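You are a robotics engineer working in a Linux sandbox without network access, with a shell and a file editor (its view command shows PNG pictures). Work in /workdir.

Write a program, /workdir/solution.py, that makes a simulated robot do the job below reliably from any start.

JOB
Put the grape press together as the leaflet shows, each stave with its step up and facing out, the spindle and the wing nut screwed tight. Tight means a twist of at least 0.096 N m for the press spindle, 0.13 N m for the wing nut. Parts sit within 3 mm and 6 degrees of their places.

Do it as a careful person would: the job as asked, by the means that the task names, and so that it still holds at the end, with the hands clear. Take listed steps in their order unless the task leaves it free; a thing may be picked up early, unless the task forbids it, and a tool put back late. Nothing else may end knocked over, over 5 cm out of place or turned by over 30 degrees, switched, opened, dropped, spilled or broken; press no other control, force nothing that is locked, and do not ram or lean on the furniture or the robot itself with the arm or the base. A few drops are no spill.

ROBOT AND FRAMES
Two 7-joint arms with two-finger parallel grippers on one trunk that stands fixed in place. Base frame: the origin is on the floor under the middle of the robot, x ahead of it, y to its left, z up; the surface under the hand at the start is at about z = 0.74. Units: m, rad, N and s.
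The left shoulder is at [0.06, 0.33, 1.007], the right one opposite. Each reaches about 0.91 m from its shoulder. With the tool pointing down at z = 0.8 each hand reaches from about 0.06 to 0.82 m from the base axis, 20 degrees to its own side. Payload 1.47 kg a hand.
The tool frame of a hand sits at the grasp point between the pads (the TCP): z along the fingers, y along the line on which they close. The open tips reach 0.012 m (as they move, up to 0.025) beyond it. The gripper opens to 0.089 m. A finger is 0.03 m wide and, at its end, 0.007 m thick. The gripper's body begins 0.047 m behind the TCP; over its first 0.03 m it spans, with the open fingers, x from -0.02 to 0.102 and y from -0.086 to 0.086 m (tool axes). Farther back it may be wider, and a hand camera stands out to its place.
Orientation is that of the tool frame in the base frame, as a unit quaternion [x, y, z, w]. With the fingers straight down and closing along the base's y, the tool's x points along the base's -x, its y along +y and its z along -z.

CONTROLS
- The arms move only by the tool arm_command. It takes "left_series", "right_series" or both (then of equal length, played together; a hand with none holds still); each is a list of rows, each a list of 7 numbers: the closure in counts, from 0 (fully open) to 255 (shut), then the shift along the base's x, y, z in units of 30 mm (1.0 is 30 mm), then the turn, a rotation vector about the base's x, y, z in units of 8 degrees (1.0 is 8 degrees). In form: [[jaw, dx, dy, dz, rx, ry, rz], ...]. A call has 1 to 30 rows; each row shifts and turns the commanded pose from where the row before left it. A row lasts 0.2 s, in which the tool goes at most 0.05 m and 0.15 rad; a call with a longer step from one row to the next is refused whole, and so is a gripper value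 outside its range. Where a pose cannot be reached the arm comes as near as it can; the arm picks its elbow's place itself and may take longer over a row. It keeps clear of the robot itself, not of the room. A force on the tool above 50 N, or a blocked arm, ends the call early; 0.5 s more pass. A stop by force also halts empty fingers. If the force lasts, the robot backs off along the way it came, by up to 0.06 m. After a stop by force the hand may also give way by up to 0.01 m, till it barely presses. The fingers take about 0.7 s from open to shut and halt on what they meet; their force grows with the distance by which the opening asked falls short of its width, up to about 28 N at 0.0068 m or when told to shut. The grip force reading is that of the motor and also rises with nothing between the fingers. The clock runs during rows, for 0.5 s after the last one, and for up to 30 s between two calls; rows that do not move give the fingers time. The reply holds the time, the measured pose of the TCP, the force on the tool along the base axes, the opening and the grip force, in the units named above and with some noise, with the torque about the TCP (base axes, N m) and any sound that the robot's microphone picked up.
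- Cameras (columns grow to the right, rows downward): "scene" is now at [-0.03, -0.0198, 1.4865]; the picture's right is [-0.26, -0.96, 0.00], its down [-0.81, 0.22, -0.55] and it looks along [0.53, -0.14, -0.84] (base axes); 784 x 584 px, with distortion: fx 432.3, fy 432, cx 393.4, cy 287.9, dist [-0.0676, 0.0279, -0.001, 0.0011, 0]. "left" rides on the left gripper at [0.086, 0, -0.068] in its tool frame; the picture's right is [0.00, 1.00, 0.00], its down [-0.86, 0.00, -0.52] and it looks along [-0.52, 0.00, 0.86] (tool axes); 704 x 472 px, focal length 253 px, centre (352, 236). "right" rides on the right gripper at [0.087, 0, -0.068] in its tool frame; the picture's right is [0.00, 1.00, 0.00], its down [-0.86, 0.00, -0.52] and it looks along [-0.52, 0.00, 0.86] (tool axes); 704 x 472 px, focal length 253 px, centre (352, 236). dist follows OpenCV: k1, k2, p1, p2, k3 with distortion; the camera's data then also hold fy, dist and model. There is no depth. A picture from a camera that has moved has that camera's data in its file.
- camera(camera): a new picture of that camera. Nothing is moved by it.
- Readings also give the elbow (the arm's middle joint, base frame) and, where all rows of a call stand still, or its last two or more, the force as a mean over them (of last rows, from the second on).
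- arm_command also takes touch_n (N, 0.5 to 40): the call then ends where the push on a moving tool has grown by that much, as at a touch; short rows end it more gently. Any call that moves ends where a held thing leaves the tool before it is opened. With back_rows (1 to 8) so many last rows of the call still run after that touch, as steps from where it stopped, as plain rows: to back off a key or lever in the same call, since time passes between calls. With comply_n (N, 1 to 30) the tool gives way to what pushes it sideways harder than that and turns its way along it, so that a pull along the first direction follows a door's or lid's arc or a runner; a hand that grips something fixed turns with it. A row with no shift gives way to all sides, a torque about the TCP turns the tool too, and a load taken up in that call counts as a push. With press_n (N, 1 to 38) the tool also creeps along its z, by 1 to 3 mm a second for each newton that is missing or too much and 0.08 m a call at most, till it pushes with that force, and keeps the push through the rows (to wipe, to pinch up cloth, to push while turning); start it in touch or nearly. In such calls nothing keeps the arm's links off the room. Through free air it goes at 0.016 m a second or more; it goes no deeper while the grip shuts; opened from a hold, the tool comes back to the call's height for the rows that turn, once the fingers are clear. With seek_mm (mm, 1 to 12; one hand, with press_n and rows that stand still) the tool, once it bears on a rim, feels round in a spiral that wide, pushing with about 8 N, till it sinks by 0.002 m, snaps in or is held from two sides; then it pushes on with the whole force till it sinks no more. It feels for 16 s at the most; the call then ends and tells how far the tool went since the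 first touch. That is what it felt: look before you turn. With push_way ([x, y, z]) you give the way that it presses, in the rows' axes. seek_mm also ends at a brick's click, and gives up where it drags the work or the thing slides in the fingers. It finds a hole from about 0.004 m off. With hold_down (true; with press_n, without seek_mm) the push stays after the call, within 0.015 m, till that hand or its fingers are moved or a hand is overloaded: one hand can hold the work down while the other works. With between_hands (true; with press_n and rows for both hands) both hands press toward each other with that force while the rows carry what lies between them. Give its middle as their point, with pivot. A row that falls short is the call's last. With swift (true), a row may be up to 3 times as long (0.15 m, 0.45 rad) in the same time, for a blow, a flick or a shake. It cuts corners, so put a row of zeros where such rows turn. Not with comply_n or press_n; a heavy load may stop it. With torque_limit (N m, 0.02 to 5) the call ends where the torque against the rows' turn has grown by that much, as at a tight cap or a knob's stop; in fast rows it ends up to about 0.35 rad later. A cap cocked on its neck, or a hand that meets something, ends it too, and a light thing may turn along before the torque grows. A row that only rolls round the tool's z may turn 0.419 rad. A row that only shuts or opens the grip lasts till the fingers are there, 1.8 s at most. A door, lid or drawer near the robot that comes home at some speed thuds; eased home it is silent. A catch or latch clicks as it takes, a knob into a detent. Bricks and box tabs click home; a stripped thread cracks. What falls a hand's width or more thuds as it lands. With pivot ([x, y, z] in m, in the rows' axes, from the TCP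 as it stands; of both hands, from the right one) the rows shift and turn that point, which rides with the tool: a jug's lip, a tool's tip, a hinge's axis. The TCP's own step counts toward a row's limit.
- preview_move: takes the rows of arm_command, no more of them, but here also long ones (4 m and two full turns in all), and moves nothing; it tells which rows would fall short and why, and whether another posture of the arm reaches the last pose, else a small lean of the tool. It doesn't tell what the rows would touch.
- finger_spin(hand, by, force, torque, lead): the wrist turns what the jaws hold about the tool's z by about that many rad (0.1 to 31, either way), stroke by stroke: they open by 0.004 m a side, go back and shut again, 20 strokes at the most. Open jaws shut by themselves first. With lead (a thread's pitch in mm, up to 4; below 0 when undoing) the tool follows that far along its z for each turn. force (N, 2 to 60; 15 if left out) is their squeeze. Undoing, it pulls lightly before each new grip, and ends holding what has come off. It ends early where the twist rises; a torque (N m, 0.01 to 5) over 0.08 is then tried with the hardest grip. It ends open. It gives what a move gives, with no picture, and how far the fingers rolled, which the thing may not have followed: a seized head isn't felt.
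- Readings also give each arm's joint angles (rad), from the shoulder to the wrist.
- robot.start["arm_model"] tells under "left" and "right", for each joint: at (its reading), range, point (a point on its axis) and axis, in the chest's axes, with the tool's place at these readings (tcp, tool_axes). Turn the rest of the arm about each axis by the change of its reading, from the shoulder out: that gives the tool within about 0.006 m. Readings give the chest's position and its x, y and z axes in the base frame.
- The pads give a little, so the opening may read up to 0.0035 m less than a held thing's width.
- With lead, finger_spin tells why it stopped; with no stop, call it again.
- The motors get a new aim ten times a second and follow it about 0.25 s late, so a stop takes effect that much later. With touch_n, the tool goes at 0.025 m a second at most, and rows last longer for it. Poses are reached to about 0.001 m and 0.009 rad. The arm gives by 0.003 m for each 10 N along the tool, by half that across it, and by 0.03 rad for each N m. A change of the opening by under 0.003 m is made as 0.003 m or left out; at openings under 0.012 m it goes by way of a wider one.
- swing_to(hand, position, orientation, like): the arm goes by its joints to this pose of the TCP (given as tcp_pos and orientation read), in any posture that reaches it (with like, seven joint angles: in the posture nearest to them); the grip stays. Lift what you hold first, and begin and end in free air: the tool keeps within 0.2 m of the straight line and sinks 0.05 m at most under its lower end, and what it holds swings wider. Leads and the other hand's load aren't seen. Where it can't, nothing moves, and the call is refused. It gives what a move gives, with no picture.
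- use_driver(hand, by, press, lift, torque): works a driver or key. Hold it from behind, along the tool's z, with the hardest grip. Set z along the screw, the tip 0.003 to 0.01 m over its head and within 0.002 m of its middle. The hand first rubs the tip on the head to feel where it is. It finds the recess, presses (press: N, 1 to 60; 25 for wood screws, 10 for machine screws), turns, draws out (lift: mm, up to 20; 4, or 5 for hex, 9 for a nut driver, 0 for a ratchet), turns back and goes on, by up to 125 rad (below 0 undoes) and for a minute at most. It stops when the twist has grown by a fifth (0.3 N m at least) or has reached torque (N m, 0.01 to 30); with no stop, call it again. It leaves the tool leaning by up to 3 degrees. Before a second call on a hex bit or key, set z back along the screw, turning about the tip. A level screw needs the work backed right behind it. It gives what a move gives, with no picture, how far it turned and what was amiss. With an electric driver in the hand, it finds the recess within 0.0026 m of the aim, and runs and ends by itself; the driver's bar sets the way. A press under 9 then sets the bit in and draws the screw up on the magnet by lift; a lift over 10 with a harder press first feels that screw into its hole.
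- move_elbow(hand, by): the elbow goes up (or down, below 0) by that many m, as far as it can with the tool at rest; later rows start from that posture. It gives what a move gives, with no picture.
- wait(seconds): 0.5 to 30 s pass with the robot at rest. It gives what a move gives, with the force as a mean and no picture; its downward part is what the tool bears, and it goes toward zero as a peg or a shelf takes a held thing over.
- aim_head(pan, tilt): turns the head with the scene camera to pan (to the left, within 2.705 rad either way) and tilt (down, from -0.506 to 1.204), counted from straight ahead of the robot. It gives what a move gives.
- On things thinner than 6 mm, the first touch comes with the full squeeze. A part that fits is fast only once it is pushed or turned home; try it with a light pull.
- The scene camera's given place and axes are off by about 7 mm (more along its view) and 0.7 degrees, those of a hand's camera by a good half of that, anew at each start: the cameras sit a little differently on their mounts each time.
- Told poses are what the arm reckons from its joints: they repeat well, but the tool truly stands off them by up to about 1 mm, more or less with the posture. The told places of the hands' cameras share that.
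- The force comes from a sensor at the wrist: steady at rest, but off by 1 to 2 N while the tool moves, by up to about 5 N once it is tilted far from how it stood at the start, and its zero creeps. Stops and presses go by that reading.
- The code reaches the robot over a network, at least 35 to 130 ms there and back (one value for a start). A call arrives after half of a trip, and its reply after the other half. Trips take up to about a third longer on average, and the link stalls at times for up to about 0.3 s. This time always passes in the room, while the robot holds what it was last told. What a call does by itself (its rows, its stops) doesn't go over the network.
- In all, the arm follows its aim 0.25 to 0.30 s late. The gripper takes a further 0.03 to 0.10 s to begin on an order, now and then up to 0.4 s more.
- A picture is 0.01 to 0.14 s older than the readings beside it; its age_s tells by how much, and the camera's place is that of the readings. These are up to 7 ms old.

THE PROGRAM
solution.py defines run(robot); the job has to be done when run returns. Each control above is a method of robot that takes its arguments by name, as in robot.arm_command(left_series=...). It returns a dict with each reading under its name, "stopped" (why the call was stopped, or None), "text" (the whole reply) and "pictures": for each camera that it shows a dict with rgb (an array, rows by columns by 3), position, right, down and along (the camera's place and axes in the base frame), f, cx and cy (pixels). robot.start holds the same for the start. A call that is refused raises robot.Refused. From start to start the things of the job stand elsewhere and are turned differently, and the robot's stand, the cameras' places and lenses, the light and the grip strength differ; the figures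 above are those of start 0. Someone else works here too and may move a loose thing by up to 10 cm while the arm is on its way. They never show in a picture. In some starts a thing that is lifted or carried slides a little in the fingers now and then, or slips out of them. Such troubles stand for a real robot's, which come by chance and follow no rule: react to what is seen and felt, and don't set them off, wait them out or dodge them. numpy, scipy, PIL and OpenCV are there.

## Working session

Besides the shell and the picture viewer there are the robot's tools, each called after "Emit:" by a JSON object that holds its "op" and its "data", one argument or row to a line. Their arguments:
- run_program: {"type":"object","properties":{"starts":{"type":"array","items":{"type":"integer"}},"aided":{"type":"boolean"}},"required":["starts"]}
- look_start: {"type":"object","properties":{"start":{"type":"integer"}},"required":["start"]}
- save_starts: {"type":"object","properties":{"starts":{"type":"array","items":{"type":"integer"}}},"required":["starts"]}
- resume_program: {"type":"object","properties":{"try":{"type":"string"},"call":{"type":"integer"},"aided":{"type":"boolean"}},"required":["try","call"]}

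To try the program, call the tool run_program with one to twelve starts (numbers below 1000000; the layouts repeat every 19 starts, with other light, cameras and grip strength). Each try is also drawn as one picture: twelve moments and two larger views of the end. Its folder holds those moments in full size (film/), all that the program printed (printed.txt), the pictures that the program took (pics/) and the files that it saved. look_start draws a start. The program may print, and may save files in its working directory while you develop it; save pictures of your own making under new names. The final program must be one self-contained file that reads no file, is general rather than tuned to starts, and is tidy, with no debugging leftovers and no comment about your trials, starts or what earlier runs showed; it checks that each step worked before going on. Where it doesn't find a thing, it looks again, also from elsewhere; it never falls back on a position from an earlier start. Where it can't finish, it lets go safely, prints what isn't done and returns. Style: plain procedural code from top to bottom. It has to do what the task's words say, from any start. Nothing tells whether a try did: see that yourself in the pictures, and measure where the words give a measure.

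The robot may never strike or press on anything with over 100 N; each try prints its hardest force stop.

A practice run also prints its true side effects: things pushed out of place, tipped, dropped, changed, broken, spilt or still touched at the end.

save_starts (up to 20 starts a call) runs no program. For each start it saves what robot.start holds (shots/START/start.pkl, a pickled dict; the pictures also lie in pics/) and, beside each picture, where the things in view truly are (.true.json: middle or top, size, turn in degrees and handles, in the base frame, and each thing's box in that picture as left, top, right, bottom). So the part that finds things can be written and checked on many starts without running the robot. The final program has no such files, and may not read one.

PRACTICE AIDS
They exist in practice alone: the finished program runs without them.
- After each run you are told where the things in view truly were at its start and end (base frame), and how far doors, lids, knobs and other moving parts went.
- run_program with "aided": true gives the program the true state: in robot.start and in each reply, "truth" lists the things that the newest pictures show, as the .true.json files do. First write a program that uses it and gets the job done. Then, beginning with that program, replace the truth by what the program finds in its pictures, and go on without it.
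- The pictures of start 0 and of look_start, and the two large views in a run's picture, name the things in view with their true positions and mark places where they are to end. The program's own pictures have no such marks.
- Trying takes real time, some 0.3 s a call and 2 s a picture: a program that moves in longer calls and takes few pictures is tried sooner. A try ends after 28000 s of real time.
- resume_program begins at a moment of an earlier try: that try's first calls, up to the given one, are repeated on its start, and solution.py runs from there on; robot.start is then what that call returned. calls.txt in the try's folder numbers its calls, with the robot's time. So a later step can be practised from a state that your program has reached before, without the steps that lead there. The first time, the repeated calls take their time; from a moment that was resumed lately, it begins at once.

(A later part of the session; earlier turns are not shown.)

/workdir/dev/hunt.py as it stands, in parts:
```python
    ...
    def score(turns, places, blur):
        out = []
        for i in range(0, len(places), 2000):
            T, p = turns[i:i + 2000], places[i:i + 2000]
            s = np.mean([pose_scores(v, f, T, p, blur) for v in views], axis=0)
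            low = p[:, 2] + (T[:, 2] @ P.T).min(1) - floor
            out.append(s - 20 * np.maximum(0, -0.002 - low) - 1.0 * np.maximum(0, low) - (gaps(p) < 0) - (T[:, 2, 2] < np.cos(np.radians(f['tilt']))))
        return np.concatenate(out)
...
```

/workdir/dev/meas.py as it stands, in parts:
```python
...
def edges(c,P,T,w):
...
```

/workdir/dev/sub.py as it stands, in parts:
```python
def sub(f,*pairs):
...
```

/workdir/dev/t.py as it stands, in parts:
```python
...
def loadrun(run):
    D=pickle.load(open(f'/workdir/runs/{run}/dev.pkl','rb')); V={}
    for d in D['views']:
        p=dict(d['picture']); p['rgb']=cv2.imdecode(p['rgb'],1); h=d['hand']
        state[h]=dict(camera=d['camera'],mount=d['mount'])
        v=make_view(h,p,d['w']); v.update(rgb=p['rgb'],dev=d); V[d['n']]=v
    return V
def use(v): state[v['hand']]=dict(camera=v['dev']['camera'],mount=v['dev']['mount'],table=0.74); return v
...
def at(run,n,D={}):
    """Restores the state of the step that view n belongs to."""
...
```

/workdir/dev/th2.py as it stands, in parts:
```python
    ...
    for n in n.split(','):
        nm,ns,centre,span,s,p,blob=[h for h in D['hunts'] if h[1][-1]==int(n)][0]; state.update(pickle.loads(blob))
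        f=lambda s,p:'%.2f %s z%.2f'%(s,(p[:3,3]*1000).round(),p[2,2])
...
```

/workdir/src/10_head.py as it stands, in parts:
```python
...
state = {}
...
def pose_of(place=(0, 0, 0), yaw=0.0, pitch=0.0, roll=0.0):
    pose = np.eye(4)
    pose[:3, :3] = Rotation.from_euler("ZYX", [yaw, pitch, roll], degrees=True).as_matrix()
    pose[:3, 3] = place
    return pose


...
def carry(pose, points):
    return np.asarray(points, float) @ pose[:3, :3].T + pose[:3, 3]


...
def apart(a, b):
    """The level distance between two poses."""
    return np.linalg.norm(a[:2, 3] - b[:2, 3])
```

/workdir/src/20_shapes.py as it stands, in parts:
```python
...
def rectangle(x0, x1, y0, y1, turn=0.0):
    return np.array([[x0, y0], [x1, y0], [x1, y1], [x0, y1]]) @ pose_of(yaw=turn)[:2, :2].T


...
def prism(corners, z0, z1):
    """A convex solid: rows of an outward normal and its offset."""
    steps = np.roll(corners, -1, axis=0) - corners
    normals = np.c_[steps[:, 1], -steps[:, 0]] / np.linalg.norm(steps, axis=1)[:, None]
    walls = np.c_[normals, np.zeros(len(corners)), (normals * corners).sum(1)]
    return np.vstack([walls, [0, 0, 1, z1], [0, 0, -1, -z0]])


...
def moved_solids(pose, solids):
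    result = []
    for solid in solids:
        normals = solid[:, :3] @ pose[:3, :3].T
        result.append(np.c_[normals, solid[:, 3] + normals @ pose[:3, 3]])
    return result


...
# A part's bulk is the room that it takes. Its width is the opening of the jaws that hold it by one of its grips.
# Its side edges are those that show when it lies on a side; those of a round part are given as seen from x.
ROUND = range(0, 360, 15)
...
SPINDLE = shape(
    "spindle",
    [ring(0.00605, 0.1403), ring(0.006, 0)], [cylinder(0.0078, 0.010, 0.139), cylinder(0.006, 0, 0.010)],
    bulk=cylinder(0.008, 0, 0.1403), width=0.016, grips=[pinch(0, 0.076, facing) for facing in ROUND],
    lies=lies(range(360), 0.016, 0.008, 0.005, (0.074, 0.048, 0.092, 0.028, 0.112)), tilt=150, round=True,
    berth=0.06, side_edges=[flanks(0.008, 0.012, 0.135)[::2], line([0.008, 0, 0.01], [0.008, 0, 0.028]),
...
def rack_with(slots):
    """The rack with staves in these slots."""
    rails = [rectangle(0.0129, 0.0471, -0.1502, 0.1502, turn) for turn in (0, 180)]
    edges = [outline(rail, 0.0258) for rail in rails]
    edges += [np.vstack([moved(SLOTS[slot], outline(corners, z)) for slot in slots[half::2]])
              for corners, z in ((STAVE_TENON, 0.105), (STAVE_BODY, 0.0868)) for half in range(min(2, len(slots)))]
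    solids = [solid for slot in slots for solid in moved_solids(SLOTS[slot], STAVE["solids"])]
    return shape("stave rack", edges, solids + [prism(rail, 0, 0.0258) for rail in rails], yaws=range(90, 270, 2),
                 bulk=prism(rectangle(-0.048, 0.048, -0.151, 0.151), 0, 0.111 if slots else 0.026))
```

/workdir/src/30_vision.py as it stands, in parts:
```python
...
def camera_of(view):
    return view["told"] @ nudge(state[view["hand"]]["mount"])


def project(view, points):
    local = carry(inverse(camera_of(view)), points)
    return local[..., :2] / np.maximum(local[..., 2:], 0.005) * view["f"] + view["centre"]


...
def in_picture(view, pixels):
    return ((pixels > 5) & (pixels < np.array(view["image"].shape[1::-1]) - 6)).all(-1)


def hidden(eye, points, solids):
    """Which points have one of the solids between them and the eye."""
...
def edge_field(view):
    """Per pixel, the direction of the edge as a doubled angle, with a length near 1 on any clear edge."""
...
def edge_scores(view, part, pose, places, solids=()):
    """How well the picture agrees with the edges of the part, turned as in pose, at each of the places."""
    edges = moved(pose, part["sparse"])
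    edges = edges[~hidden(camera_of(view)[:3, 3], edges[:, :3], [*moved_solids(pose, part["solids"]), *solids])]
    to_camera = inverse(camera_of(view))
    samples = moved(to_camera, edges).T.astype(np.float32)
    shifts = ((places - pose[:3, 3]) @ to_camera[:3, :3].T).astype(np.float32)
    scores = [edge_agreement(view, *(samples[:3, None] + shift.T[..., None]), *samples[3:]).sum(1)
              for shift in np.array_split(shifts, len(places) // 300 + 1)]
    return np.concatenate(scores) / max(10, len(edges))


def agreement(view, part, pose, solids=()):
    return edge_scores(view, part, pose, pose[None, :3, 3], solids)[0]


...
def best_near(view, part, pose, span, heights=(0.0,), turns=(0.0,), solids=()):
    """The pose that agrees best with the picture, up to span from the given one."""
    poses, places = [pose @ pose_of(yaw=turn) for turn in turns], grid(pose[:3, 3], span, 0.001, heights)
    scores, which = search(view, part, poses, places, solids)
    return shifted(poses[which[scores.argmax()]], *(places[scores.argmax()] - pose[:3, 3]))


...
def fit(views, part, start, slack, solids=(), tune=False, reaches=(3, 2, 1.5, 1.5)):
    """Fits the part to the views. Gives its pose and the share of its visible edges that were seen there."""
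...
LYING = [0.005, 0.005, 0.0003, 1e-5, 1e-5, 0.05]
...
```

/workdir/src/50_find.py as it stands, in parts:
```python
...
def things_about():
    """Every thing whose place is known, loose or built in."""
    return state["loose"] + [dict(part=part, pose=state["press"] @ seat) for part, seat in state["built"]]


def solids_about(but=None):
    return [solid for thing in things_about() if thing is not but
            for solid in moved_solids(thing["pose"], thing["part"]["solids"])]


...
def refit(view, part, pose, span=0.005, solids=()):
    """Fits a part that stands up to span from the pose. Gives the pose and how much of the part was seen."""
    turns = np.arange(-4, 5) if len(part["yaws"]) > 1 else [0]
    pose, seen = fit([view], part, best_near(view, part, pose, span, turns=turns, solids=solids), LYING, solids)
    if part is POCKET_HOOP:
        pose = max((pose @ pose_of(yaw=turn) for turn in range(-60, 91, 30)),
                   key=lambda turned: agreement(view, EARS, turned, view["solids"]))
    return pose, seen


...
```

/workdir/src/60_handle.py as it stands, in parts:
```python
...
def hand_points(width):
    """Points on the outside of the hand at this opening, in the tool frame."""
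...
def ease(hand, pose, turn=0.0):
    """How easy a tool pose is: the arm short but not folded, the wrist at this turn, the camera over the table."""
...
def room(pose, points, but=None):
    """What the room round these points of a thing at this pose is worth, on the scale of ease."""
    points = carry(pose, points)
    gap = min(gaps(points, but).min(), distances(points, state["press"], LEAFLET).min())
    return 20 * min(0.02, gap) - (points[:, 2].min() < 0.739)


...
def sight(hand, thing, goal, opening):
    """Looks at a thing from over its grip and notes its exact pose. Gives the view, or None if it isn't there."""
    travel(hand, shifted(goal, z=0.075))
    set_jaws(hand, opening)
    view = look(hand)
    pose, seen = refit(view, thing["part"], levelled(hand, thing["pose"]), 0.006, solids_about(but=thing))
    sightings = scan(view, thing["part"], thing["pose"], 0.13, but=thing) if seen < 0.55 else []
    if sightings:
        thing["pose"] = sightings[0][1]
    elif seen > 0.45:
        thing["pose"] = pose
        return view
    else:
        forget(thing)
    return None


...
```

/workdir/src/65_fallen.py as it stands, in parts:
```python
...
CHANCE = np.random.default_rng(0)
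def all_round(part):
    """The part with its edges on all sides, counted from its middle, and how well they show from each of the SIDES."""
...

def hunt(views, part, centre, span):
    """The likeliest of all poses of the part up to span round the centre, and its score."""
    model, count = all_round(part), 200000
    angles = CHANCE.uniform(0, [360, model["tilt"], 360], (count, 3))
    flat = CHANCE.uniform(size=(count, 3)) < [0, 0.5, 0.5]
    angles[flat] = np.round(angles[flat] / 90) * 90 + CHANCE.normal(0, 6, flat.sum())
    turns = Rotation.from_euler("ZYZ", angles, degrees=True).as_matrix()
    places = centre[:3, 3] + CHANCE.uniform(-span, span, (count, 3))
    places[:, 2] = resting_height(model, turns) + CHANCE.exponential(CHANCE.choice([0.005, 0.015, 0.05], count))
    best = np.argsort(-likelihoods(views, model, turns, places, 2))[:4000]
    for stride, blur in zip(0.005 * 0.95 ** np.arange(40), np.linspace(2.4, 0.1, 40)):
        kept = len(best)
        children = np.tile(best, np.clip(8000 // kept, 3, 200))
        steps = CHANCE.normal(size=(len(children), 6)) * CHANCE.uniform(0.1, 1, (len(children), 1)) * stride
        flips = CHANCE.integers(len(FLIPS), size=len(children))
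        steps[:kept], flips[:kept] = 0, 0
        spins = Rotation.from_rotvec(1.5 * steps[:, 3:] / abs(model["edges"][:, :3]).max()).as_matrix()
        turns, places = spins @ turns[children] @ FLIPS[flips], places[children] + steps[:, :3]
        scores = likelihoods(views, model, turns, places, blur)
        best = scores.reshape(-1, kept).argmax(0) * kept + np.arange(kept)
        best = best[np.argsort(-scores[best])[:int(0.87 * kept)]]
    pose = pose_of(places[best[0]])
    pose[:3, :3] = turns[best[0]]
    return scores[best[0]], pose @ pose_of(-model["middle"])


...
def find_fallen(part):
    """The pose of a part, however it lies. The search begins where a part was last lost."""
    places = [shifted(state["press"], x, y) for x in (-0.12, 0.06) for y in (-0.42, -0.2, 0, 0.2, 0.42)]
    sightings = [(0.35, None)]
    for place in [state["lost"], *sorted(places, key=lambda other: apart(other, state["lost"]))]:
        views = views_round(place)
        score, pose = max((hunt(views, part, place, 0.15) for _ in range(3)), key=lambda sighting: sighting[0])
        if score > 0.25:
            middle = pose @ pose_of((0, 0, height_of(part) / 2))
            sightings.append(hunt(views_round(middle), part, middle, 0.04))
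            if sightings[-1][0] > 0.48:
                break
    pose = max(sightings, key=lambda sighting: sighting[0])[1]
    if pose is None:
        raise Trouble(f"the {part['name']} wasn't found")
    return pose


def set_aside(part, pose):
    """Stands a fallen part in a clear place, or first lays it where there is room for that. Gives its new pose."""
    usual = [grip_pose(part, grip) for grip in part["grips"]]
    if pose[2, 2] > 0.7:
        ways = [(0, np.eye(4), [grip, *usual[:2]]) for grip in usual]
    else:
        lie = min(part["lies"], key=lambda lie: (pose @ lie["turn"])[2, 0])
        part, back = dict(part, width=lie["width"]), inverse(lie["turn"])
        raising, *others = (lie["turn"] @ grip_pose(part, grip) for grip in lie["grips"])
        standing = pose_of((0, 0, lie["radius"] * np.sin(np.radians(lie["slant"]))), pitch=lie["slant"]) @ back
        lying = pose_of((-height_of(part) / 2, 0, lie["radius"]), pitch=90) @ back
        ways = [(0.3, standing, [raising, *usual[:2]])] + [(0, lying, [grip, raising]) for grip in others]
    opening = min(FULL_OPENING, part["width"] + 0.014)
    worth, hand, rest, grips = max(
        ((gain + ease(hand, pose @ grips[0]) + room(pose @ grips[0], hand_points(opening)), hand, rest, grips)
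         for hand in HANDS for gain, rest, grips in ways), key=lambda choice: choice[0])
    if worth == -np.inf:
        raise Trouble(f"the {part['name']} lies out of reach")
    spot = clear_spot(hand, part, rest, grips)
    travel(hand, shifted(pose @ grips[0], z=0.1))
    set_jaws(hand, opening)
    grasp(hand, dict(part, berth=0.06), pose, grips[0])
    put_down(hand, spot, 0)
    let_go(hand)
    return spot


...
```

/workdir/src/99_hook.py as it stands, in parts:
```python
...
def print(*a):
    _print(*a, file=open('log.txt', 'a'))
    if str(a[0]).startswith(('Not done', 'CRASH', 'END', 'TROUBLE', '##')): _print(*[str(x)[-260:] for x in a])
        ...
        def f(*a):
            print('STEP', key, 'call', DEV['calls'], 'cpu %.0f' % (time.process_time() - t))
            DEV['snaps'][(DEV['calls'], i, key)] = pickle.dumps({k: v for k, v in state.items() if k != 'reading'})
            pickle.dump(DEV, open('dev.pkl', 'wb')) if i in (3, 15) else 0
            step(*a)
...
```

View /workdir/pics/m.png

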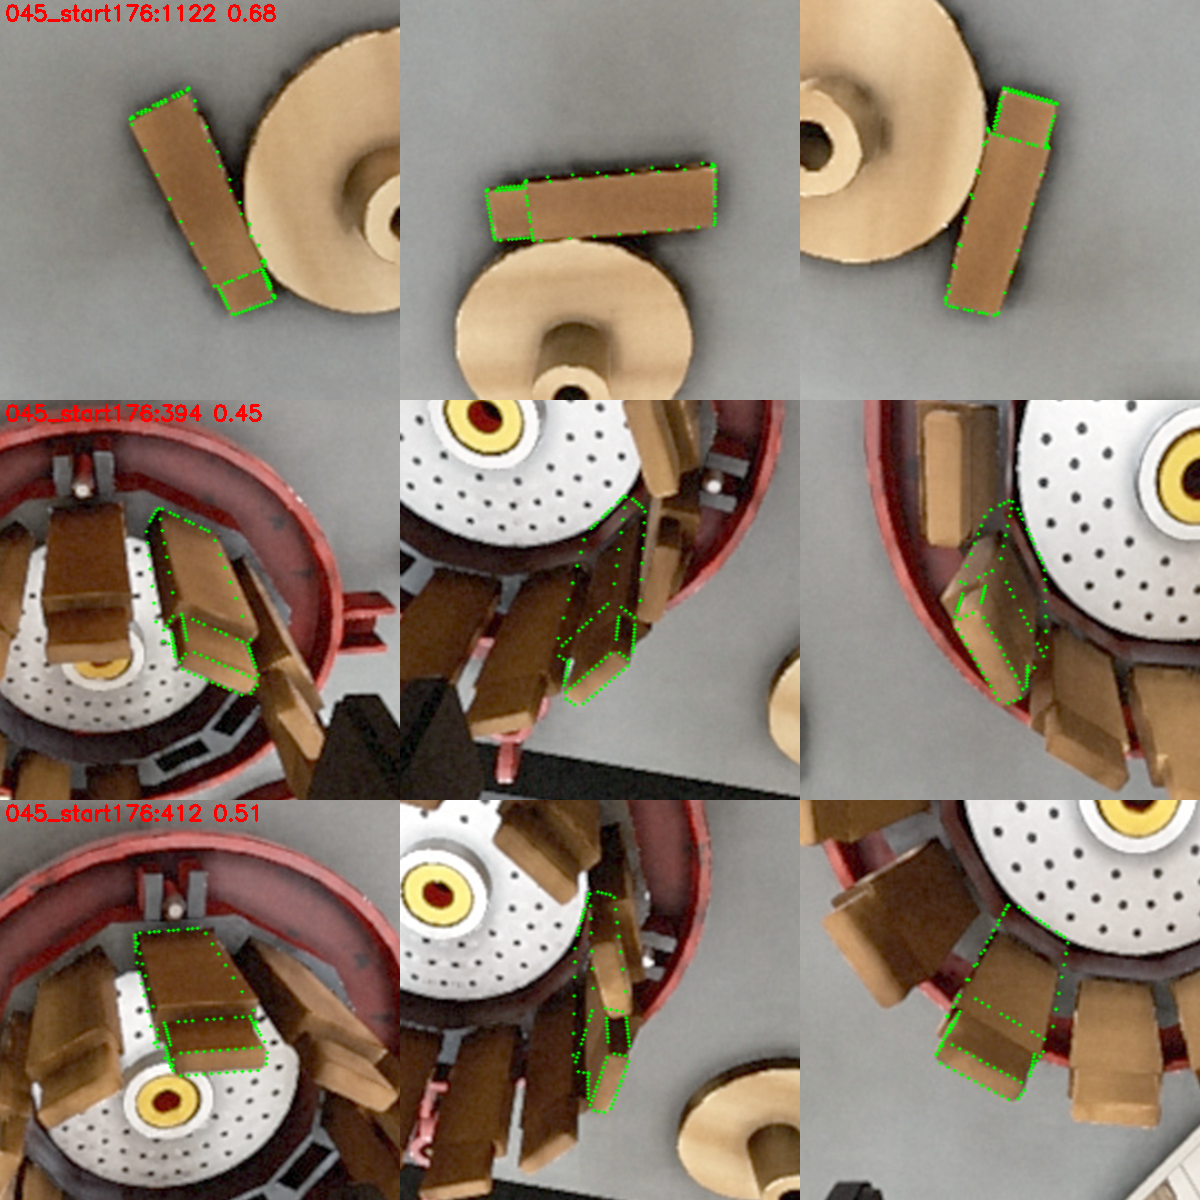

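```bash
cd /workdir && cat dev/sub.py build.sh dev/final.py && cat > /tmp/e.py <<'E'
exec(open('/workdir/dev/sub.py').read())
sub('30_vision.py',
 ('''    edges = edges[~hidden(camera_of(view)[:3, 3], edges[:, :3], [*moved_solids(pose, part["solids"]), *solids])]
''','''    edges = edges[~hidden(camera_of(view)[:3, 3], edges[:, :3], [*moved_solids(pose, part["solids"]), *solids])]
    if not len(edges):
        return np.zeros(len(places))
'''))
sub('20_shapes.py',
 ('''                 bulk=prism(rectangle(-0.048, 0.048, -0.151, 0.151), 0, 0.111 if slots else 0.026))''',
  '''                 bulk=prism(rectangle(-0.048, 0.048, -0.151, 0.151), 0, 0.111 if slots else 0.026),
                 echoes=[pose_of((x, y, 0)) for x in (0, -0.06, 0.06) for y in (0, -0.05, 0.05, -0.1, 0.1)])'''),
 ('''# Its side edges are those''','''# Its echoes are the shifts that make it look nearly the same.
# Its side edges are those'''))
sub('50_find.py',
 ('''    pose, seen = fit([view], part, best_near(view, part, pose, span, turns=turns, solids=solids), LYING, solids)
''','''    pose, seen = fit([view], part, best_near(view, part, pose, span, turns=turns, solids=solids), LYING, solids)
    if "echoes" in part:
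        pose, seen = max((fit([view], part, pose @ echo, LYING, solids) for echo in part["echoes"]),
                         key=lambda found: found[1] + agreement(view, part, found[0]))
'''))
E
python /tmp/e.py
cat > dev/t62.py <<'E'
import os; os.environ['OMP_NUM_THREADS']='1'; os.environ['OPENBLAS_NUM_THREADS']='1'
exec(open('/workdir/dev/t.py').read())
for r in sys.argv[1:]:
    V=loadrun(r); out=[]; t=time.time()
    for n,v in V.items():
        F=[f for f in v['dev']['fits'] if f[0]=='stave rack']
        if not F or 'sight' not in F[0][3]: continue
        at(r,n); use(v); R=rack_with(v['dev']['slots']); p=F[0][1]
        me=[t for t in state['loose'] if 'rack' in t['part']['name']][0]; sol=solids_about(but=me)
        w=[(lambda f:f[1]+agreement(v,R,f[0]))(fit([v],R,p@e,LYING,sol)) for e in R['echoes']]
        out.append('%.2f'%(w[0]-max(w[1:]))+('!%d'%np.argmax(w) if np.argmax(w) else ''))
    print(r,' '.join(out),'%.0fs'%(time.time()-t),flush=True)
E
(python dev/t62.py 045_start{123,124,157,165,176,177} > /tmp/a.txt 2>&1 &  python dev/t62.py 045_start{178,179,180,181,182} 035_start171 > /tmp/b.txt 2>&1; wait); cat /tmp/a.txt /tmp/b.txt
```

```text
def sub(f,*pairs):
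    f='/workdir/src/'+f; s=open(f).read()
    for a,b in pairs:
        if isinstance(a,tuple):
            i=s.index(a[0]); j=s.index(a[1],i) if a[1] else len(s); s=s[:i]+b+s[j:]
        else:
            assert a in s,(f,a)
            s=s.replace(a,b)
    open(f,'w').write(s)
#!/bin/bash
# build.sh dev|final
cd /workdir
if [ "$1" = final ]; then python3 dev/final.py; else cat src/*.py > solution.py; fi
python3 -c "import ast;ast.parse(open('/workdir/solution.py').read())" && wc -l solution.py
import glob
s=''.join(open(f).read() for f in sorted(glob.glob('/workdir/src/[1-8]*.py')))
a="yaws=list(yaws),\n                groups=edges, **facts)"
assert a in s
s=s.replace(a,"yaws=list(yaws),\n                **facts)")
open('/workdir/solution.py','w').write(s)
045_start123 0.25 0.20 0.11 0.10 0.21 0.21 0.27 0.12 0.38 0.21 0.36 0.63 24s
045_start124 0.23 0.15 0.34 0.09 0.20 0.44 0.31 0.29 0.52 0.25 0.42 0.71 24s
045_start157 0.28 0.29 0.20 0.17 0.19 0.27 0.30 0.09 0.39 0.24 0.39 0.57 23s
045_start165 0.28 0.25 0.11 0.08 0.20 0.38 0.15 0.23 0.37 0.17 0.40 0.27 0.53 26s
045_start176 -0.24!1 -0.23!1 -0.26!1 -0.09!1 -0.22!1 0.01 -0.17!1 -0.10!1 -0.03!1 0.00 -0.04!1 -0.14!1 23s
045_start177 0.22 0.16 0.35 0.09 0.19 0.36 0.26 0.24 0.39 0.23 0.38 0.49 24s
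045_start178 0.25 0.27 0.12 0.12 0.20 0.21 0.24 0.34 0.17 0.21 0.38 0.47 21s
045_start179 0.27 0.24 0.11 0.13 0.32 0.34 0.26 0.15 0.38 0.18 0.32 0.43 23s
045_start180 0.31 0.25 0.13 0.11 0.22 0.22 0.30 0.20 0.38 0.23 0.41 0.64 23s
045_start181 0.25 0.17 0.29 0.10 0.19 0.38 0.25 0.25 0.46 0.21 0.35 0.57 23s
045_start182 0.32 0.28 0.17 0.11 0.26 0.15 0.31 0.23 0.21 0.52 0.36 0.55 22s
035_start171 0.32 0.28 0.31 0.19 0.26 0.19 0.26 0.25 0.34 0.17 0.25 0.36 0.56 25s
```

```bash
cd /workdir && cat > /tmp/e.py <<'E'
exec(open('/workdir/dev/sub.py').read())
sub('50_find.py',
 ('''key=lambda found: found[1] + agreement(view, part, found[0]))''','''key=lambda found: found[1] + agreement(view, part, found[0]) - apart(found[0], pose))'''))
sub('60_handle.py',
 ('''        thing["pose"] = pose
        return view
''','''        shift, thing["pose"] = apart(pose, thing["pose"]), pose
        return view if shift < 0.02 else None
'''),
 ('''    return 20 * min(0.02, gap) - (points[:, 2].min() < 0.739)''','''    return 20 * min(0.02, gap) - 0.4 * (gap < 0) - (points[:, 2].min() < 0.739)'''))
sub('65_fallen.py',
 ('''def hunt(views, part, centre, span):
    """The likeliest of all poses of the part up to span round the centre, and its score."""
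    model, count = all_round(part), 200000
''','''def unexplained(view):
    """The view without the edges of the known things."""
    points = np.vstack([carry(thing["pose"], thing["part"]["edges"][:, :3]) for thing in things_about()])
    pixels = project(view, points[~hidden(camera_of(view)[:3, 3], points, solids_about())])
    columns, rows = pixels[in_picture(view, pixels)].round().astype(int).T
    free = np.ones_like(edge_field(view))
    free[rows, columns] = 0
    return dict(view, field=edge_field(view) * cv2.erode(free, np.ones((5, 5))))


def hunt(views, part, centre, span):
    """The likeliest of all poses of the part up to span round the centre, and its score."""
    views, model, count = [unexplained(view) for view in views], all_round(part), 200000
'''),
 ('''        ((gain + ease(hand, pose @ grips[0]) + room(pose @ grips[0], hand_points(opening)), hand, rest, grips)
         for hand in HANDS for gain, rest, grips in ways), key=lambda choice: choice[0])''',
  '''        ((gain + ease(hand, pose @ grips[0]) + room(pose @ grips[0], hand_points(opening))
          + CHANCE.uniform(0, 0.4 * state["misses"]), hand, rest, grips)
         for hand in HANDS for gain, rest, grips in ways), key=lambda choice: choice[0])'''))
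E
python /tmp/e.py; grep -h "## hunt" runs/045_start165/log.txt runs/04[0-4]*/log.txt; for r in runs/039*; do echo $r $(grep "## hunt" $r/log.txt | awk '{print $3,$4,$5}' | tr '\n' ';'); done
(python dev/th2.py 045_start176:394,412,475,493,511,529,718,1122 > /tmp/a.txt 2>&1 &  python dev/th2.py 045_start165:$(grep "## hunt" runs/045_start165/log.txt | awk '{print substr($3,2)}' | paste -sd,) 044_start171:$(grep "## hunt" runs/044_start171/log.txt | awk '{print substr($3,2)}' | paste -sd,) > /tmp/b.txt 2>&1; wait); cat /tmp/a.txt /tmp/b.txt
```

```text
## hunt v477 stave [440.1 12.6 749.1|42.6 t89.2] 0.73 z-0.01
## hunt v589 top hoop [468.5 -64.1 812.8|166.3 t17.9] 0.59 z0.95
## hunt v142 wing nut [313.6 -42.8 740.3|-161.4 t0.5] 0.77 z1.00
## hunt v151 wing nut [314.2 -42.3 740.7|-161.6 t1.7] 0.76 z1.00
## hunt v173 spindle [540.9 -263.9 747.5|143.6 t89.9] 0.51 z-0.00
## hunt v182 spindle [541.0 -263.9 747.2|141.1 t89.8] 0.55 z0.00
## hunt v209 spindle [322.7 -435.8 747.7|105.9 t89.5] 0.56 z0.01
## hunt v218 spindle [322.9 -435.5 747.7|-72.5 t89.8] 0.54 z0.00
## hunt v264 stave [462.6 69.8 741.1|179.3 t0.6] 0.59 z1.00
## hunt v273 stave [462.6 69.1 741.3|178.8 t0.2] 0.59 z1.00
## hunt v299 top hoop [338.4 141.5 740.9|3.5 t0.8] 0.75 z1.00
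## hunt v308 top hoop [338.2 141.6 740.5|-15.0 t0.5] 0.82 z1.00
## hunt v132 wing nut [374.6 -181.7 803.5|109.9 t63.8] 0.38 z0.44
## hunt v141 wing nut [363.5 -181.6 775.6|-124.2 t89.4] 0.36 z-0.01
## hunt v150 wing nut [371.0 -195.8 789.6|145.1 t83.5] 0.37 z-0.11
## hunt v159 wing nut [378.9 -186.4 804.9|113.3 t70.1] 0.37 z0.34
## hunt v168 wing nut [415.6 -260.8 771.0|-21.7 t64.7] 0.37 z0.43
## hunt v177 wing nut [406.2 -229.6 813.4|147.4 t84.5] 0.38 z-0.10
## hunt v187 wing nut [265.7 143.1 767.8|19.1 t69.7] 0.39 z0.35
## hunt v196 wing nut [257.6 154.0 761.2|55.3 t83.5] 0.35 z0.11
## hunt v206 wing nut [482.7 -31.1 776.2|123.3 t78.7] 0.45 z0.20
## hunt v216 wing nut [479.2 -31.1 780.5|-168.6 t82.6] 0.37 z0.13
## hunt v226 wing nut [592.3 -464.4 774.2|127.2 t65.8] 0.40 z0.41
## hunt v235 wing nut [626.1 -482.9 766.5|-173.5 t87.9] 0.38 z-0.04
## hunt v245 wing nut [401.0 63.3 770.4|-1.8 t71.2] 0.38 z0.32
## hunt v254 wing nut [393.0 47.5 767.2|-126.9 t78.3] 0.37 z-0.20
## hunt v264 wing nut [241.9 -453.9 786.1|-30.4 t58.2] 0.34 z-0.53
## hunt v273 wing nut [265.5 -400.9 773.2|-37.9 t84.7] 0.29 z0.09
## hunt v283 wing nut [380.4 155.4 760.6|21.9 t65.6] 0.37 z0.41
## hunt v292 wing nut [398.2 133.2 775.4|-67.5 t83.9] 0.37 z0.11
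## hunt v302 wing nut [631.3 -593.3 774.7|8.7 t88.2] 0.39 z-0.03
## hunt v311 wing nut [645.0 -585.5 777.6|-1.6 t78.3] 0.40 z0.20
## hunt v321 wing nut [391.9 145.2 761.8|25.0 t46.9] 0.35 z0.68
## hunt v330 wing nut [398.9 129.4 764.9|-68.0 t81.3] 0.38 z0.15
## hunt v358 spindle [502.0 -236.4 809.3|11.8 t63.6] 0.45 z-0.45
## hunt v367 spindle [509.8 -359.8 743.9|23.3 t61.4] 0.58 z0.48
## hunt v394 spindle [342.1 -470.2 740.7|-71.9 t0.1] 0.48 z1.00
## hunt v403 spindle [342.2 -470.1 740.6|-61.2 t0.2] 0.46 z1.00
## hunt v412 spindle [342.2 -470.1 740.6|81.9 t0.5] 0.38 z1.00
## hunt v421 spindle [342.4 -470.3 740.7|15.8 t0.0] 0.50 z1.00
## hunt v448 block [456.3 90.8 765.7|-104.9 t89.6] 0.70 z0.01
## hunt v457 block [483.6 83.9 766.1|75.6 t89.8] 0.70 z-0.00
## hunt v487 block [457.7 -302.7 740.1|-94.3 t1.0] 0.78 z1.00
## hunt v496 block [455.9 -303.3 740.8|128.4 t3.4] 0.77 z1.00
## hunt v520 stave [392.2 4.4 755.0|-86.3 t89.8] 0.64 z0.00
## hunt v529 stave [391.9 4.8 755.8|-86.3 t90.0] 0.65 z0.00
## hunt v557 stave [384.5 190.3 740.9|150.4 t0.3] 0.64 z1.00
## hunt v566 stave [384.2 190.2 741.2|150.2 t0.1] 0.61 z1.00
## hunt v592 top hoop [404.4 57.9 740.5|128.3 t0.8] 0.69 z1.00
## hunt v601 top hoop [404.4 58.3 739.9|-154.4 t0.7] 0.80 z1.00
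## hunt v133 wing nut [348.3 29.2 740.2|-43.8 t0.5] 0.77 z1.00
## hunt v142 wing nut [348.9 28.8 741.0|-44.0 t1.6] 0.77 z1.00
## hunt v164 spindle [550.0 -336.7 748.9|163.3 t89.3] 0.48 z0.01
## hunt v173 spindle [550.3 -336.7 750.2|-12.9 t88.9] 0.54 z-0.02
## hunt v200 spindle [421.6 -408.2 751.3|-59.9 t87.5] 0.49 z-0.04
## hunt v209 spindle [421.2 -408.2 747.6|120.6 t89.6] 0.49 z0.01
## hunt v236 spindle [440.8 -368.7 741.2|-163.0 t0.3] 0.44 z1.00
## hunt v245 spindle [440.0 -370.4 741.1|-107.7 t0.9] 0.46 z1.00
## hunt v254 spindle [441.6 -368.3 741.0|71.5 t0.5] 0.44 z1.00
## hunt v263 spindle [440.7 -368.3 741.2|76.7 t0.3] 0.47 z1.00
## hunt v272 spindle [488.3 -148.7 879.9|125.2 t34.9] 0.27 z-0.82
## hunt v281 spindle [525.7 -109.7 892.2|33.7 t30.0] 0.26 z-0.87
## hunt v290 spindle [703.7 -368.9 746.9|179.2 t87.4] 0.33 z0.05
## hunt v299 spindle [703.8 -369.3 747.4|-158.4 t88.5] 0.33 z0.03
## hunt v308 spindle [704.5 -352.7 766.4|-167.4 t87.9] 0.34 z-0.04
## hunt v317 spindle [705.0 -362.8 764.1|-9.6 t89.2] 0.35 z-0.01
## hunt v326 spindle [411.7 26.6 860.6|-109.8 t32.8] 0.32 z-0.84
## hunt v336 spindle [342.1 26.9 749.8|131.8 t23.4] 0.26 z0.92
## hunt v346 spindle [607.8 -22.8 873.6|-177.2 t30.3] 0.31 z-0.86
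## hunt v356 spindle [609.4 -30.1 879.4|24.2 t35.4] 0.25 z-0.82
## hunt v365 spindle [560.2 100.6 764.5|-0.3 t87.3] 0.33 z-0.05
## hunt v374 spindle [570.5 102.6 762.4|-177.0 t84.1] 0.27 z-0.10
## hunt v383 spindle [531.8 167.0 856.3|155.1 t37.4] 0.24 z-0.79
## hunt v392 spindle [557.9 410.7 760.6|0.5 t88.7] 0.33 z0.02
## hunt v401 spindle [556.6 407.7 768.7|2.6 t80.0] 0.25 z-0.17
## hunt v410 spindle [554.9 317.5 840.4|-165.5 t45.7] 0.25 z-0.70
## hunt v419 spindle [558.4 385.3 762.8|-1.5 t83.7] 0.32 z0.11
## hunt v447 block [411.8 357.7 741.6|-46.1 t3.8] 0.78 z1.00
## hunt v456 block [413.7 356.3 741.6|165.9 t8.6] 0.76 z0.99
## hunt v486 block [441.2 289.9 754.0|27.0 t30.9] 0.69 z0.86
## hunt v495 block [441.7 289.5 753.9|78.4 t32.7] 0.69 z0.84
## hunt v525 block [439.6 286.1 755.7|-60.0 t35.0] 0.68 z0.82
## hunt v534 block [439.2 286.4 755.7|-19.6 t34.4] 0.69 z0.82
## hunt v564 block [442.0 282.0 754.9|-69.8 t31.7] 0.71 z0.85
## hunt v573 block [442.7 282.1 754.6|79.4 t31.9] 0.69 z0.85
## hunt v617 stave [550.7 197.5 742.6|7.3 t4.4] 0.37 z1.00
## hunt v626 stave [542.4 288.2 753.9|4.9 t87.6] 0.49 z0.04
## hunt v658 top hoop [374.4 122.7 742.4|49.6 t0.8] 0.81 z1.00
## hunt v667 top hoop [374.4 122.6 742.0|-174.4 t1.4] 0.82 z1.00
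## hunt v158 wing nut [323.0 51.0 768.1|167.2 t46.5] 0.58 z-0.69
## hunt v167 wing nut [322.9 51.0 767.7|166.8 t46.6] 0.57 z-0.69
## hunt v195 spindle [654.8 -361.1 764.0|-0.6 t89.6] 0.34 z-0.01
## hunt v204 spindle [655.4 -363.4 763.8|0.5 t89.5] 0.35 z-0.01
## hunt v213 spindle [542.3 -559.3 746.5|91.9 t88.6] 0.44 z0.03
## hunt v222 spindle [541.3 -560.0 747.5|77.6 t88.9] 0.59 z0.02
## hunt v249 spindle [429.0 -311.0 749.2|-30.3 t89.5] 0.54 z-0.01
## hunt v258 spindle [358.6 -432.8 746.6|-29.6 t88.2] 0.56 z0.03
## hunt v285 spindle [326.6 -393.6 748.0|-62.6 t89.3] 0.54 z0.01
## hunt v294 spindle [326.8 -393.6 747.5|105.3 t89.0] 0.55 z0.02
## hunt v329 block [464.9 195.0 766.6|-158.6 t89.8] 0.69 z0.00
## hunt v338 block [464.9 195.9 766.4|36.4 t88.8] 0.67 z-0.02
## hunt v365 block [472.3 288.9 741.2|8.1 t5.4] 0.80 z1.00
## hunt v374 block [469.4 290.7 740.8|62.5 t2.3] 0.79 z1.00
## hunt v397 stave [456.1 147.2 748.0|-17.9 t89.7] 0.64 z-0.01
## hunt v406 stave [456.5 147.3 747.7|127.2 t89.4] 0.74 z-0.01
## hunt v433 stave [433.0 130.9 740.1|-163.8 t0.4] 0.62 z1.00
## hunt v442 stave [433.2 131.0 740.6|-164.3 t0.4] 0.61 z1.00
## hunt v468 top hoop [457.1 164.6 741.0|156.9 t0.1] 0.73 z1.00
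## hunt v477 top hoop [457.0 164.5 740.1|-9.5 t1.2] 0.79 z1.00
## hunt v597 top hoop [259.5 71.8 753.3|179.0 t8.9] 0.79 z0.99
## hunt v606 top hoop [259.3 71.8 753.4|175.4 t9.6] 0.78 z0.99
## hunt v420 stave [503.6 -70.3 752.3|177.9 t86.2] 0.37 z0.07
## hunt v429 stave [550.4 -10.7 771.3|55.2 t64.8] 0.59 z0.43
## hunt v420 stave [530.8 -21.9 831.8|-7.0 t36.8] 0.37 z-0.80
## hunt v429 stave [564.8 12.4 739.5|175.9 t2.0] 0.35 z1.00
## hunt v438 stave [551.8 -9.5 771.0|72.5 t65.7] 0.62 z0.41
## hunt v447 stave [551.5 -9.9 771.1|71.6 t65.0] 0.59 z0.42
## hunt v475 stave [427.4 -492.2 748.0|-99.4 t88.5] 0.70 z-0.03
## hunt v484 stave [427.4 -492.0 746.6|-62.4 t89.9] 0.71 z-0.00
## hunt v420 stave [504.7 -68.7 752.3|178.3 t86.1] 0.35 z0.07
## hunt v429 stave [510.8 -12.4 774.3|178.4 t80.2] 0.36 z-0.17
## hunt v438 stave [551.9 -9.1 772.4|-108.2 t69.0] 0.59 z0.36
## hunt v447 stave [551.7 -10.0 770.9|72.7 t65.0] 0.60 z0.42
## hunt v475 stave [427.8 -493.2 747.9|-143.8 t88.6] 0.70 z-0.02
## hunt v484 stave [427.7 -492.8 746.1|-50.4 t89.6] 0.71 z0.01
runs/039_start1
runs/039_start10
runs/039_start11
runs/039_start13
runs/039_start4
runs/039_start5
runs/039_start6
runs/039_start8
045_start176 394 stave 0.45 [ 422. -195.  780.] z1.00 -> ['0.22 [ 551. -254.  814.] z-0.58', '0.23 [ 459. -223.  950.] z-0.80']
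045_start176 412 stave 0.51 [ 460. -207.  780.] z1.00 -> ['0.21 [ 554. -242.  813.] z0.86', '0.22 [ 573. -242.  782.] z0.85']
045_start176 475 stave 0.38 [ 516. -222.  783.] z0.96 -> ['0.26 [ 513. -269.  836.] z-0.73', '0.25 [ 495. -265.  748.] z0.73']
045_start176 493 stave 0.44 [ 425. -196.  780.] z1.00 -> ['0.20 [ 372. -145.  879.] z-0.84', '0.19 [ 406. -247.  854.] z-0.60']
045_start176 511 stave 0.40 [ 591. -493.  798.] z-0.47 -> ['0.40 [ 592. -493.  798.] z-0.47', '0.40 [ 592. -492.  797.] z-0.46']
045_start176 529 stave 0.49 [ 428. -198.  780.] z1.00 -> ['0.22 [ 411. -228.  865.] z-0.80', '0.23 [ 395. -231.  856.] z-0.82']
045_start176 718 stave 0.61 [ 384. -276.  757.] z-0.05 -> ['0.60 [ 384. -276.  757.] z-0.04', '0.60 [ 384. -276.  757.] z-0.05']
045_start176 1122 stave 0.68 [ 386. -456.  746.] z0.01 -> ['0.63 [ 386. -456.  746.] z0.01', '0.63 [ 386. -456.  746.] z0.01']
045_start165 477 stave 0.73 [440.  13. 749.] z-0.01 -> ['0.73 [440.  13. 749.] z-0.01', '0.73 [440.  13. 749.] z-0.01']
045_start165 589 top hoop 0.59 [469. -64. 813.] z0.95 -> ['0.43 [468. -64. 813.] z0.95', '0.43 [468. -64. 813.] z0.95']
044_start171 420 stave 0.35 [505. -69. 752.] z0.07 -> ['0.30 [552.  92. 835.] z-0.72', '0.31 [550. -31. 839.] z-0.86']
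044_start171 429 stave 0.36 [511. -12. 774.] z-0.17 -> ['0.35 [551.  -9. 772.] z0.36', '0.36 [551.  -9. 772.] z0.37']
044_start171 438 stave 0.59 [552.  -9. 772.] z0.36 -> ['0.36 [593.  80. 835.] z-0.84', '0.34 [549.  81. 825.] z-0.78']
044_start171 447 stave 0.60 [552. -10. 771.] z0.42 -> ['0.38 [551. -10. 772.] z0.38', '0.38 [551. -10. 772.] z0.38']
044_start171 475 stave 0.70 [ 428. -493.  748.] z-0.02 -> ['0.69 [ 428. -493.  748.] z-0.02', '0.69 [ 428. -493.  748.] z-0.02']
044_start171 484 stave 0.71 [ 428. -493.  746.] z0.01 -> ['0.71 [ 428. -493.  746.] z0.00', '0.71 [ 428. -493.  746.] z0.01']
```

```bash
cd /workdir && cat > /tmp/e.py <<'E'
exec(open('/workdir/dev/sub.py').read())
sub('65_fallen.py',
 (('def unexplained(view):','def hunt('),'''def unexplained(view, part):
    """The view without the edges of those parts of this kind whose place is known."""
    free = np.ones_like(edge_field(view))
    for pose in (thing["pose"] for thing in things_about() if thing["part"] is part):
        points = carry(pose, part["edges"][:, :3])
        pixels = project(view, points[~hidden(camera_of(view)[:3, 3], points, solids_about())])
        free[tuple(pixels[in_picture(view, pixels)].round().astype(int).T[::-1])] = 0
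    return dict(view, field=edge_field(view) * cv2.erode(free, np.ones((5, 5))))


'''),
 ('[unexplained(view) for view in views]','[unexplained(view, part) for view in views]'),
 ('sightings = [(0.35, None)]','sightings = [(0.36 if part is SPINDLE else 0.44, None)]'))
E
python /tmp/e.py; sed -i 's/state.update(pickle.loads(blob))$/state.update(pickle.loads(blob)); state["built"]=[(P[q["name"]],z) for q,z in state["built"]]/' dev/th2.py
(python dev/th2.py 045_start176:394,412,475,493,529 > /tmp/a.txt 2>&1 &  python dev/th2.py 045_start165:589 044_start171:429,438,447 > /tmp/b.txt 2>&1; wait); cat /tmp/a.txt /tmp/b.txt; grep -h BACK runs/045_*/log.txt | awk '{print $2}' | sort -n | tail -12 | tr '\n' ' '; grep -c doubt runs/045_*/log.txt
```

```text
045_start176 394 stave 0.45 [ 422. -195.  780.] z1.00 -> ['0.25 [ 547. -239.  818.] z-0.50', '0.26 [ 400. -265.  741.] z0.92']
045_start176 412 stave 0.51 [ 460. -207.  780.] z1.00 -> ['0.26 [ 513. -215.  867.] z-0.85', '0.26 [ 513. -215.  867.] z-0.86']
045_start176 475 stave 0.38 [ 516. -222.  783.] z0.96 -> ['0.33 [ 571. -239.  812.] z-0.46', '0.30 [ 533. -249.  827.] z-0.22']
045_start176 493 stave 0.44 [ 425. -196.  780.] z1.00 -> ['0.29 [ 415. -247.  862.] z-0.65', '0.29 [ 414. -248.  860.] z-0.64']
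045_start176 529 stave 0.49 [ 428. -198.  780.] z1.00 -> ['0.30 [ 401. -235.  859.] z-0.76', '0.30 [ 397. -228.  869.] z-0.83']
045_start165 589 top hoop 0.59 [469. -64. 813.] z0.95 -> ['0.59 [469. -64. 813.] z0.95', '0.59 [469. -64. 813.] z0.95']
044_start171 429 stave 0.36 [511. -12. 774.] z-0.17 -> ['0.61 [551.  -9. 771.] z0.42', '0.60 [551. -10. 771.] z0.42']
044_start171 438 stave 0.59 [552.  -9. 772.] z0.36 -> ['0.56 [551.  -8. 774.] z0.41', '0.43 [561.  41. 778.] z-0.02']
044_start171 447 stave 0.60 [552. -10. 771.] z0.42 -> ['0.59 [552. -10. 771.] z0.42', '0.56 [551. -10. 772.] z0.39']
0.41 0.41 0.41 0.41 0.41 0.42 0.45 0.48 0.49 0.55 0.60 0.66 runs/045_start123/log.txt:0
runs/045_start124/log.txt:0
runs/045_start157/log.txt:0
runs/045_start165/log.txt:4
runs/045_start176/log.txt:5
runs/045_start177/log.txt:0
runs/045_start178/log.txt:0
runs/045_start179/log.txt:0
runs/045_start180/log.txt:0
runs/045_start181/log.txt:0
runs/045_start182/log.txt:0
runs/045_start183/log.txt:0
```

```bash
cd /workdir && grep -H -E "BACK 0\.(4[3-9]|[5-9])" runs/045_*/log.txt; grep -E "doubt|TROUBLE" runs/045_start165/log.txt; cp -r src old/src_046 && ./build.sh dev
```

```text
runs/045_start124/log.txt:  BACK 0.49
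runs/045_start176/log.txt:  BACK 0.55
runs/045_start176/log.txt:  BACK 0.66
runs/045_start176/log.txt:  BACK 0.60
runs/045_start178/log.txt:  BACK 0.45
runs/045_start180/log.txt:  BACK 0.48
TROUBLE c73 the drain disc is stuck
TROUBLE c74 the drain disc slipped out of the fingers [372.2 -503.9 949.5|76.8 t0.2]
TROUBLE c421 the stave slipped out of the fingers [459.8 -25.8 1010.4|-117.6 t0.5]
## doubt c425 stave 0.48
## doubt c428 stave 0.48
## doubt c431 stave 0.48
TROUBLE c431 the stave isn't seen in its seat
## doubt c435 stave 0.42
TROUBLE c435 a stave isn't to be had from its slot
TROUBLE c537 the press isn't seen
TROUBLE c538 the top hoop slipped out of the fingers [419.9 -11.0 965.3|-116.5 t0.7]
1583 solution.py
```

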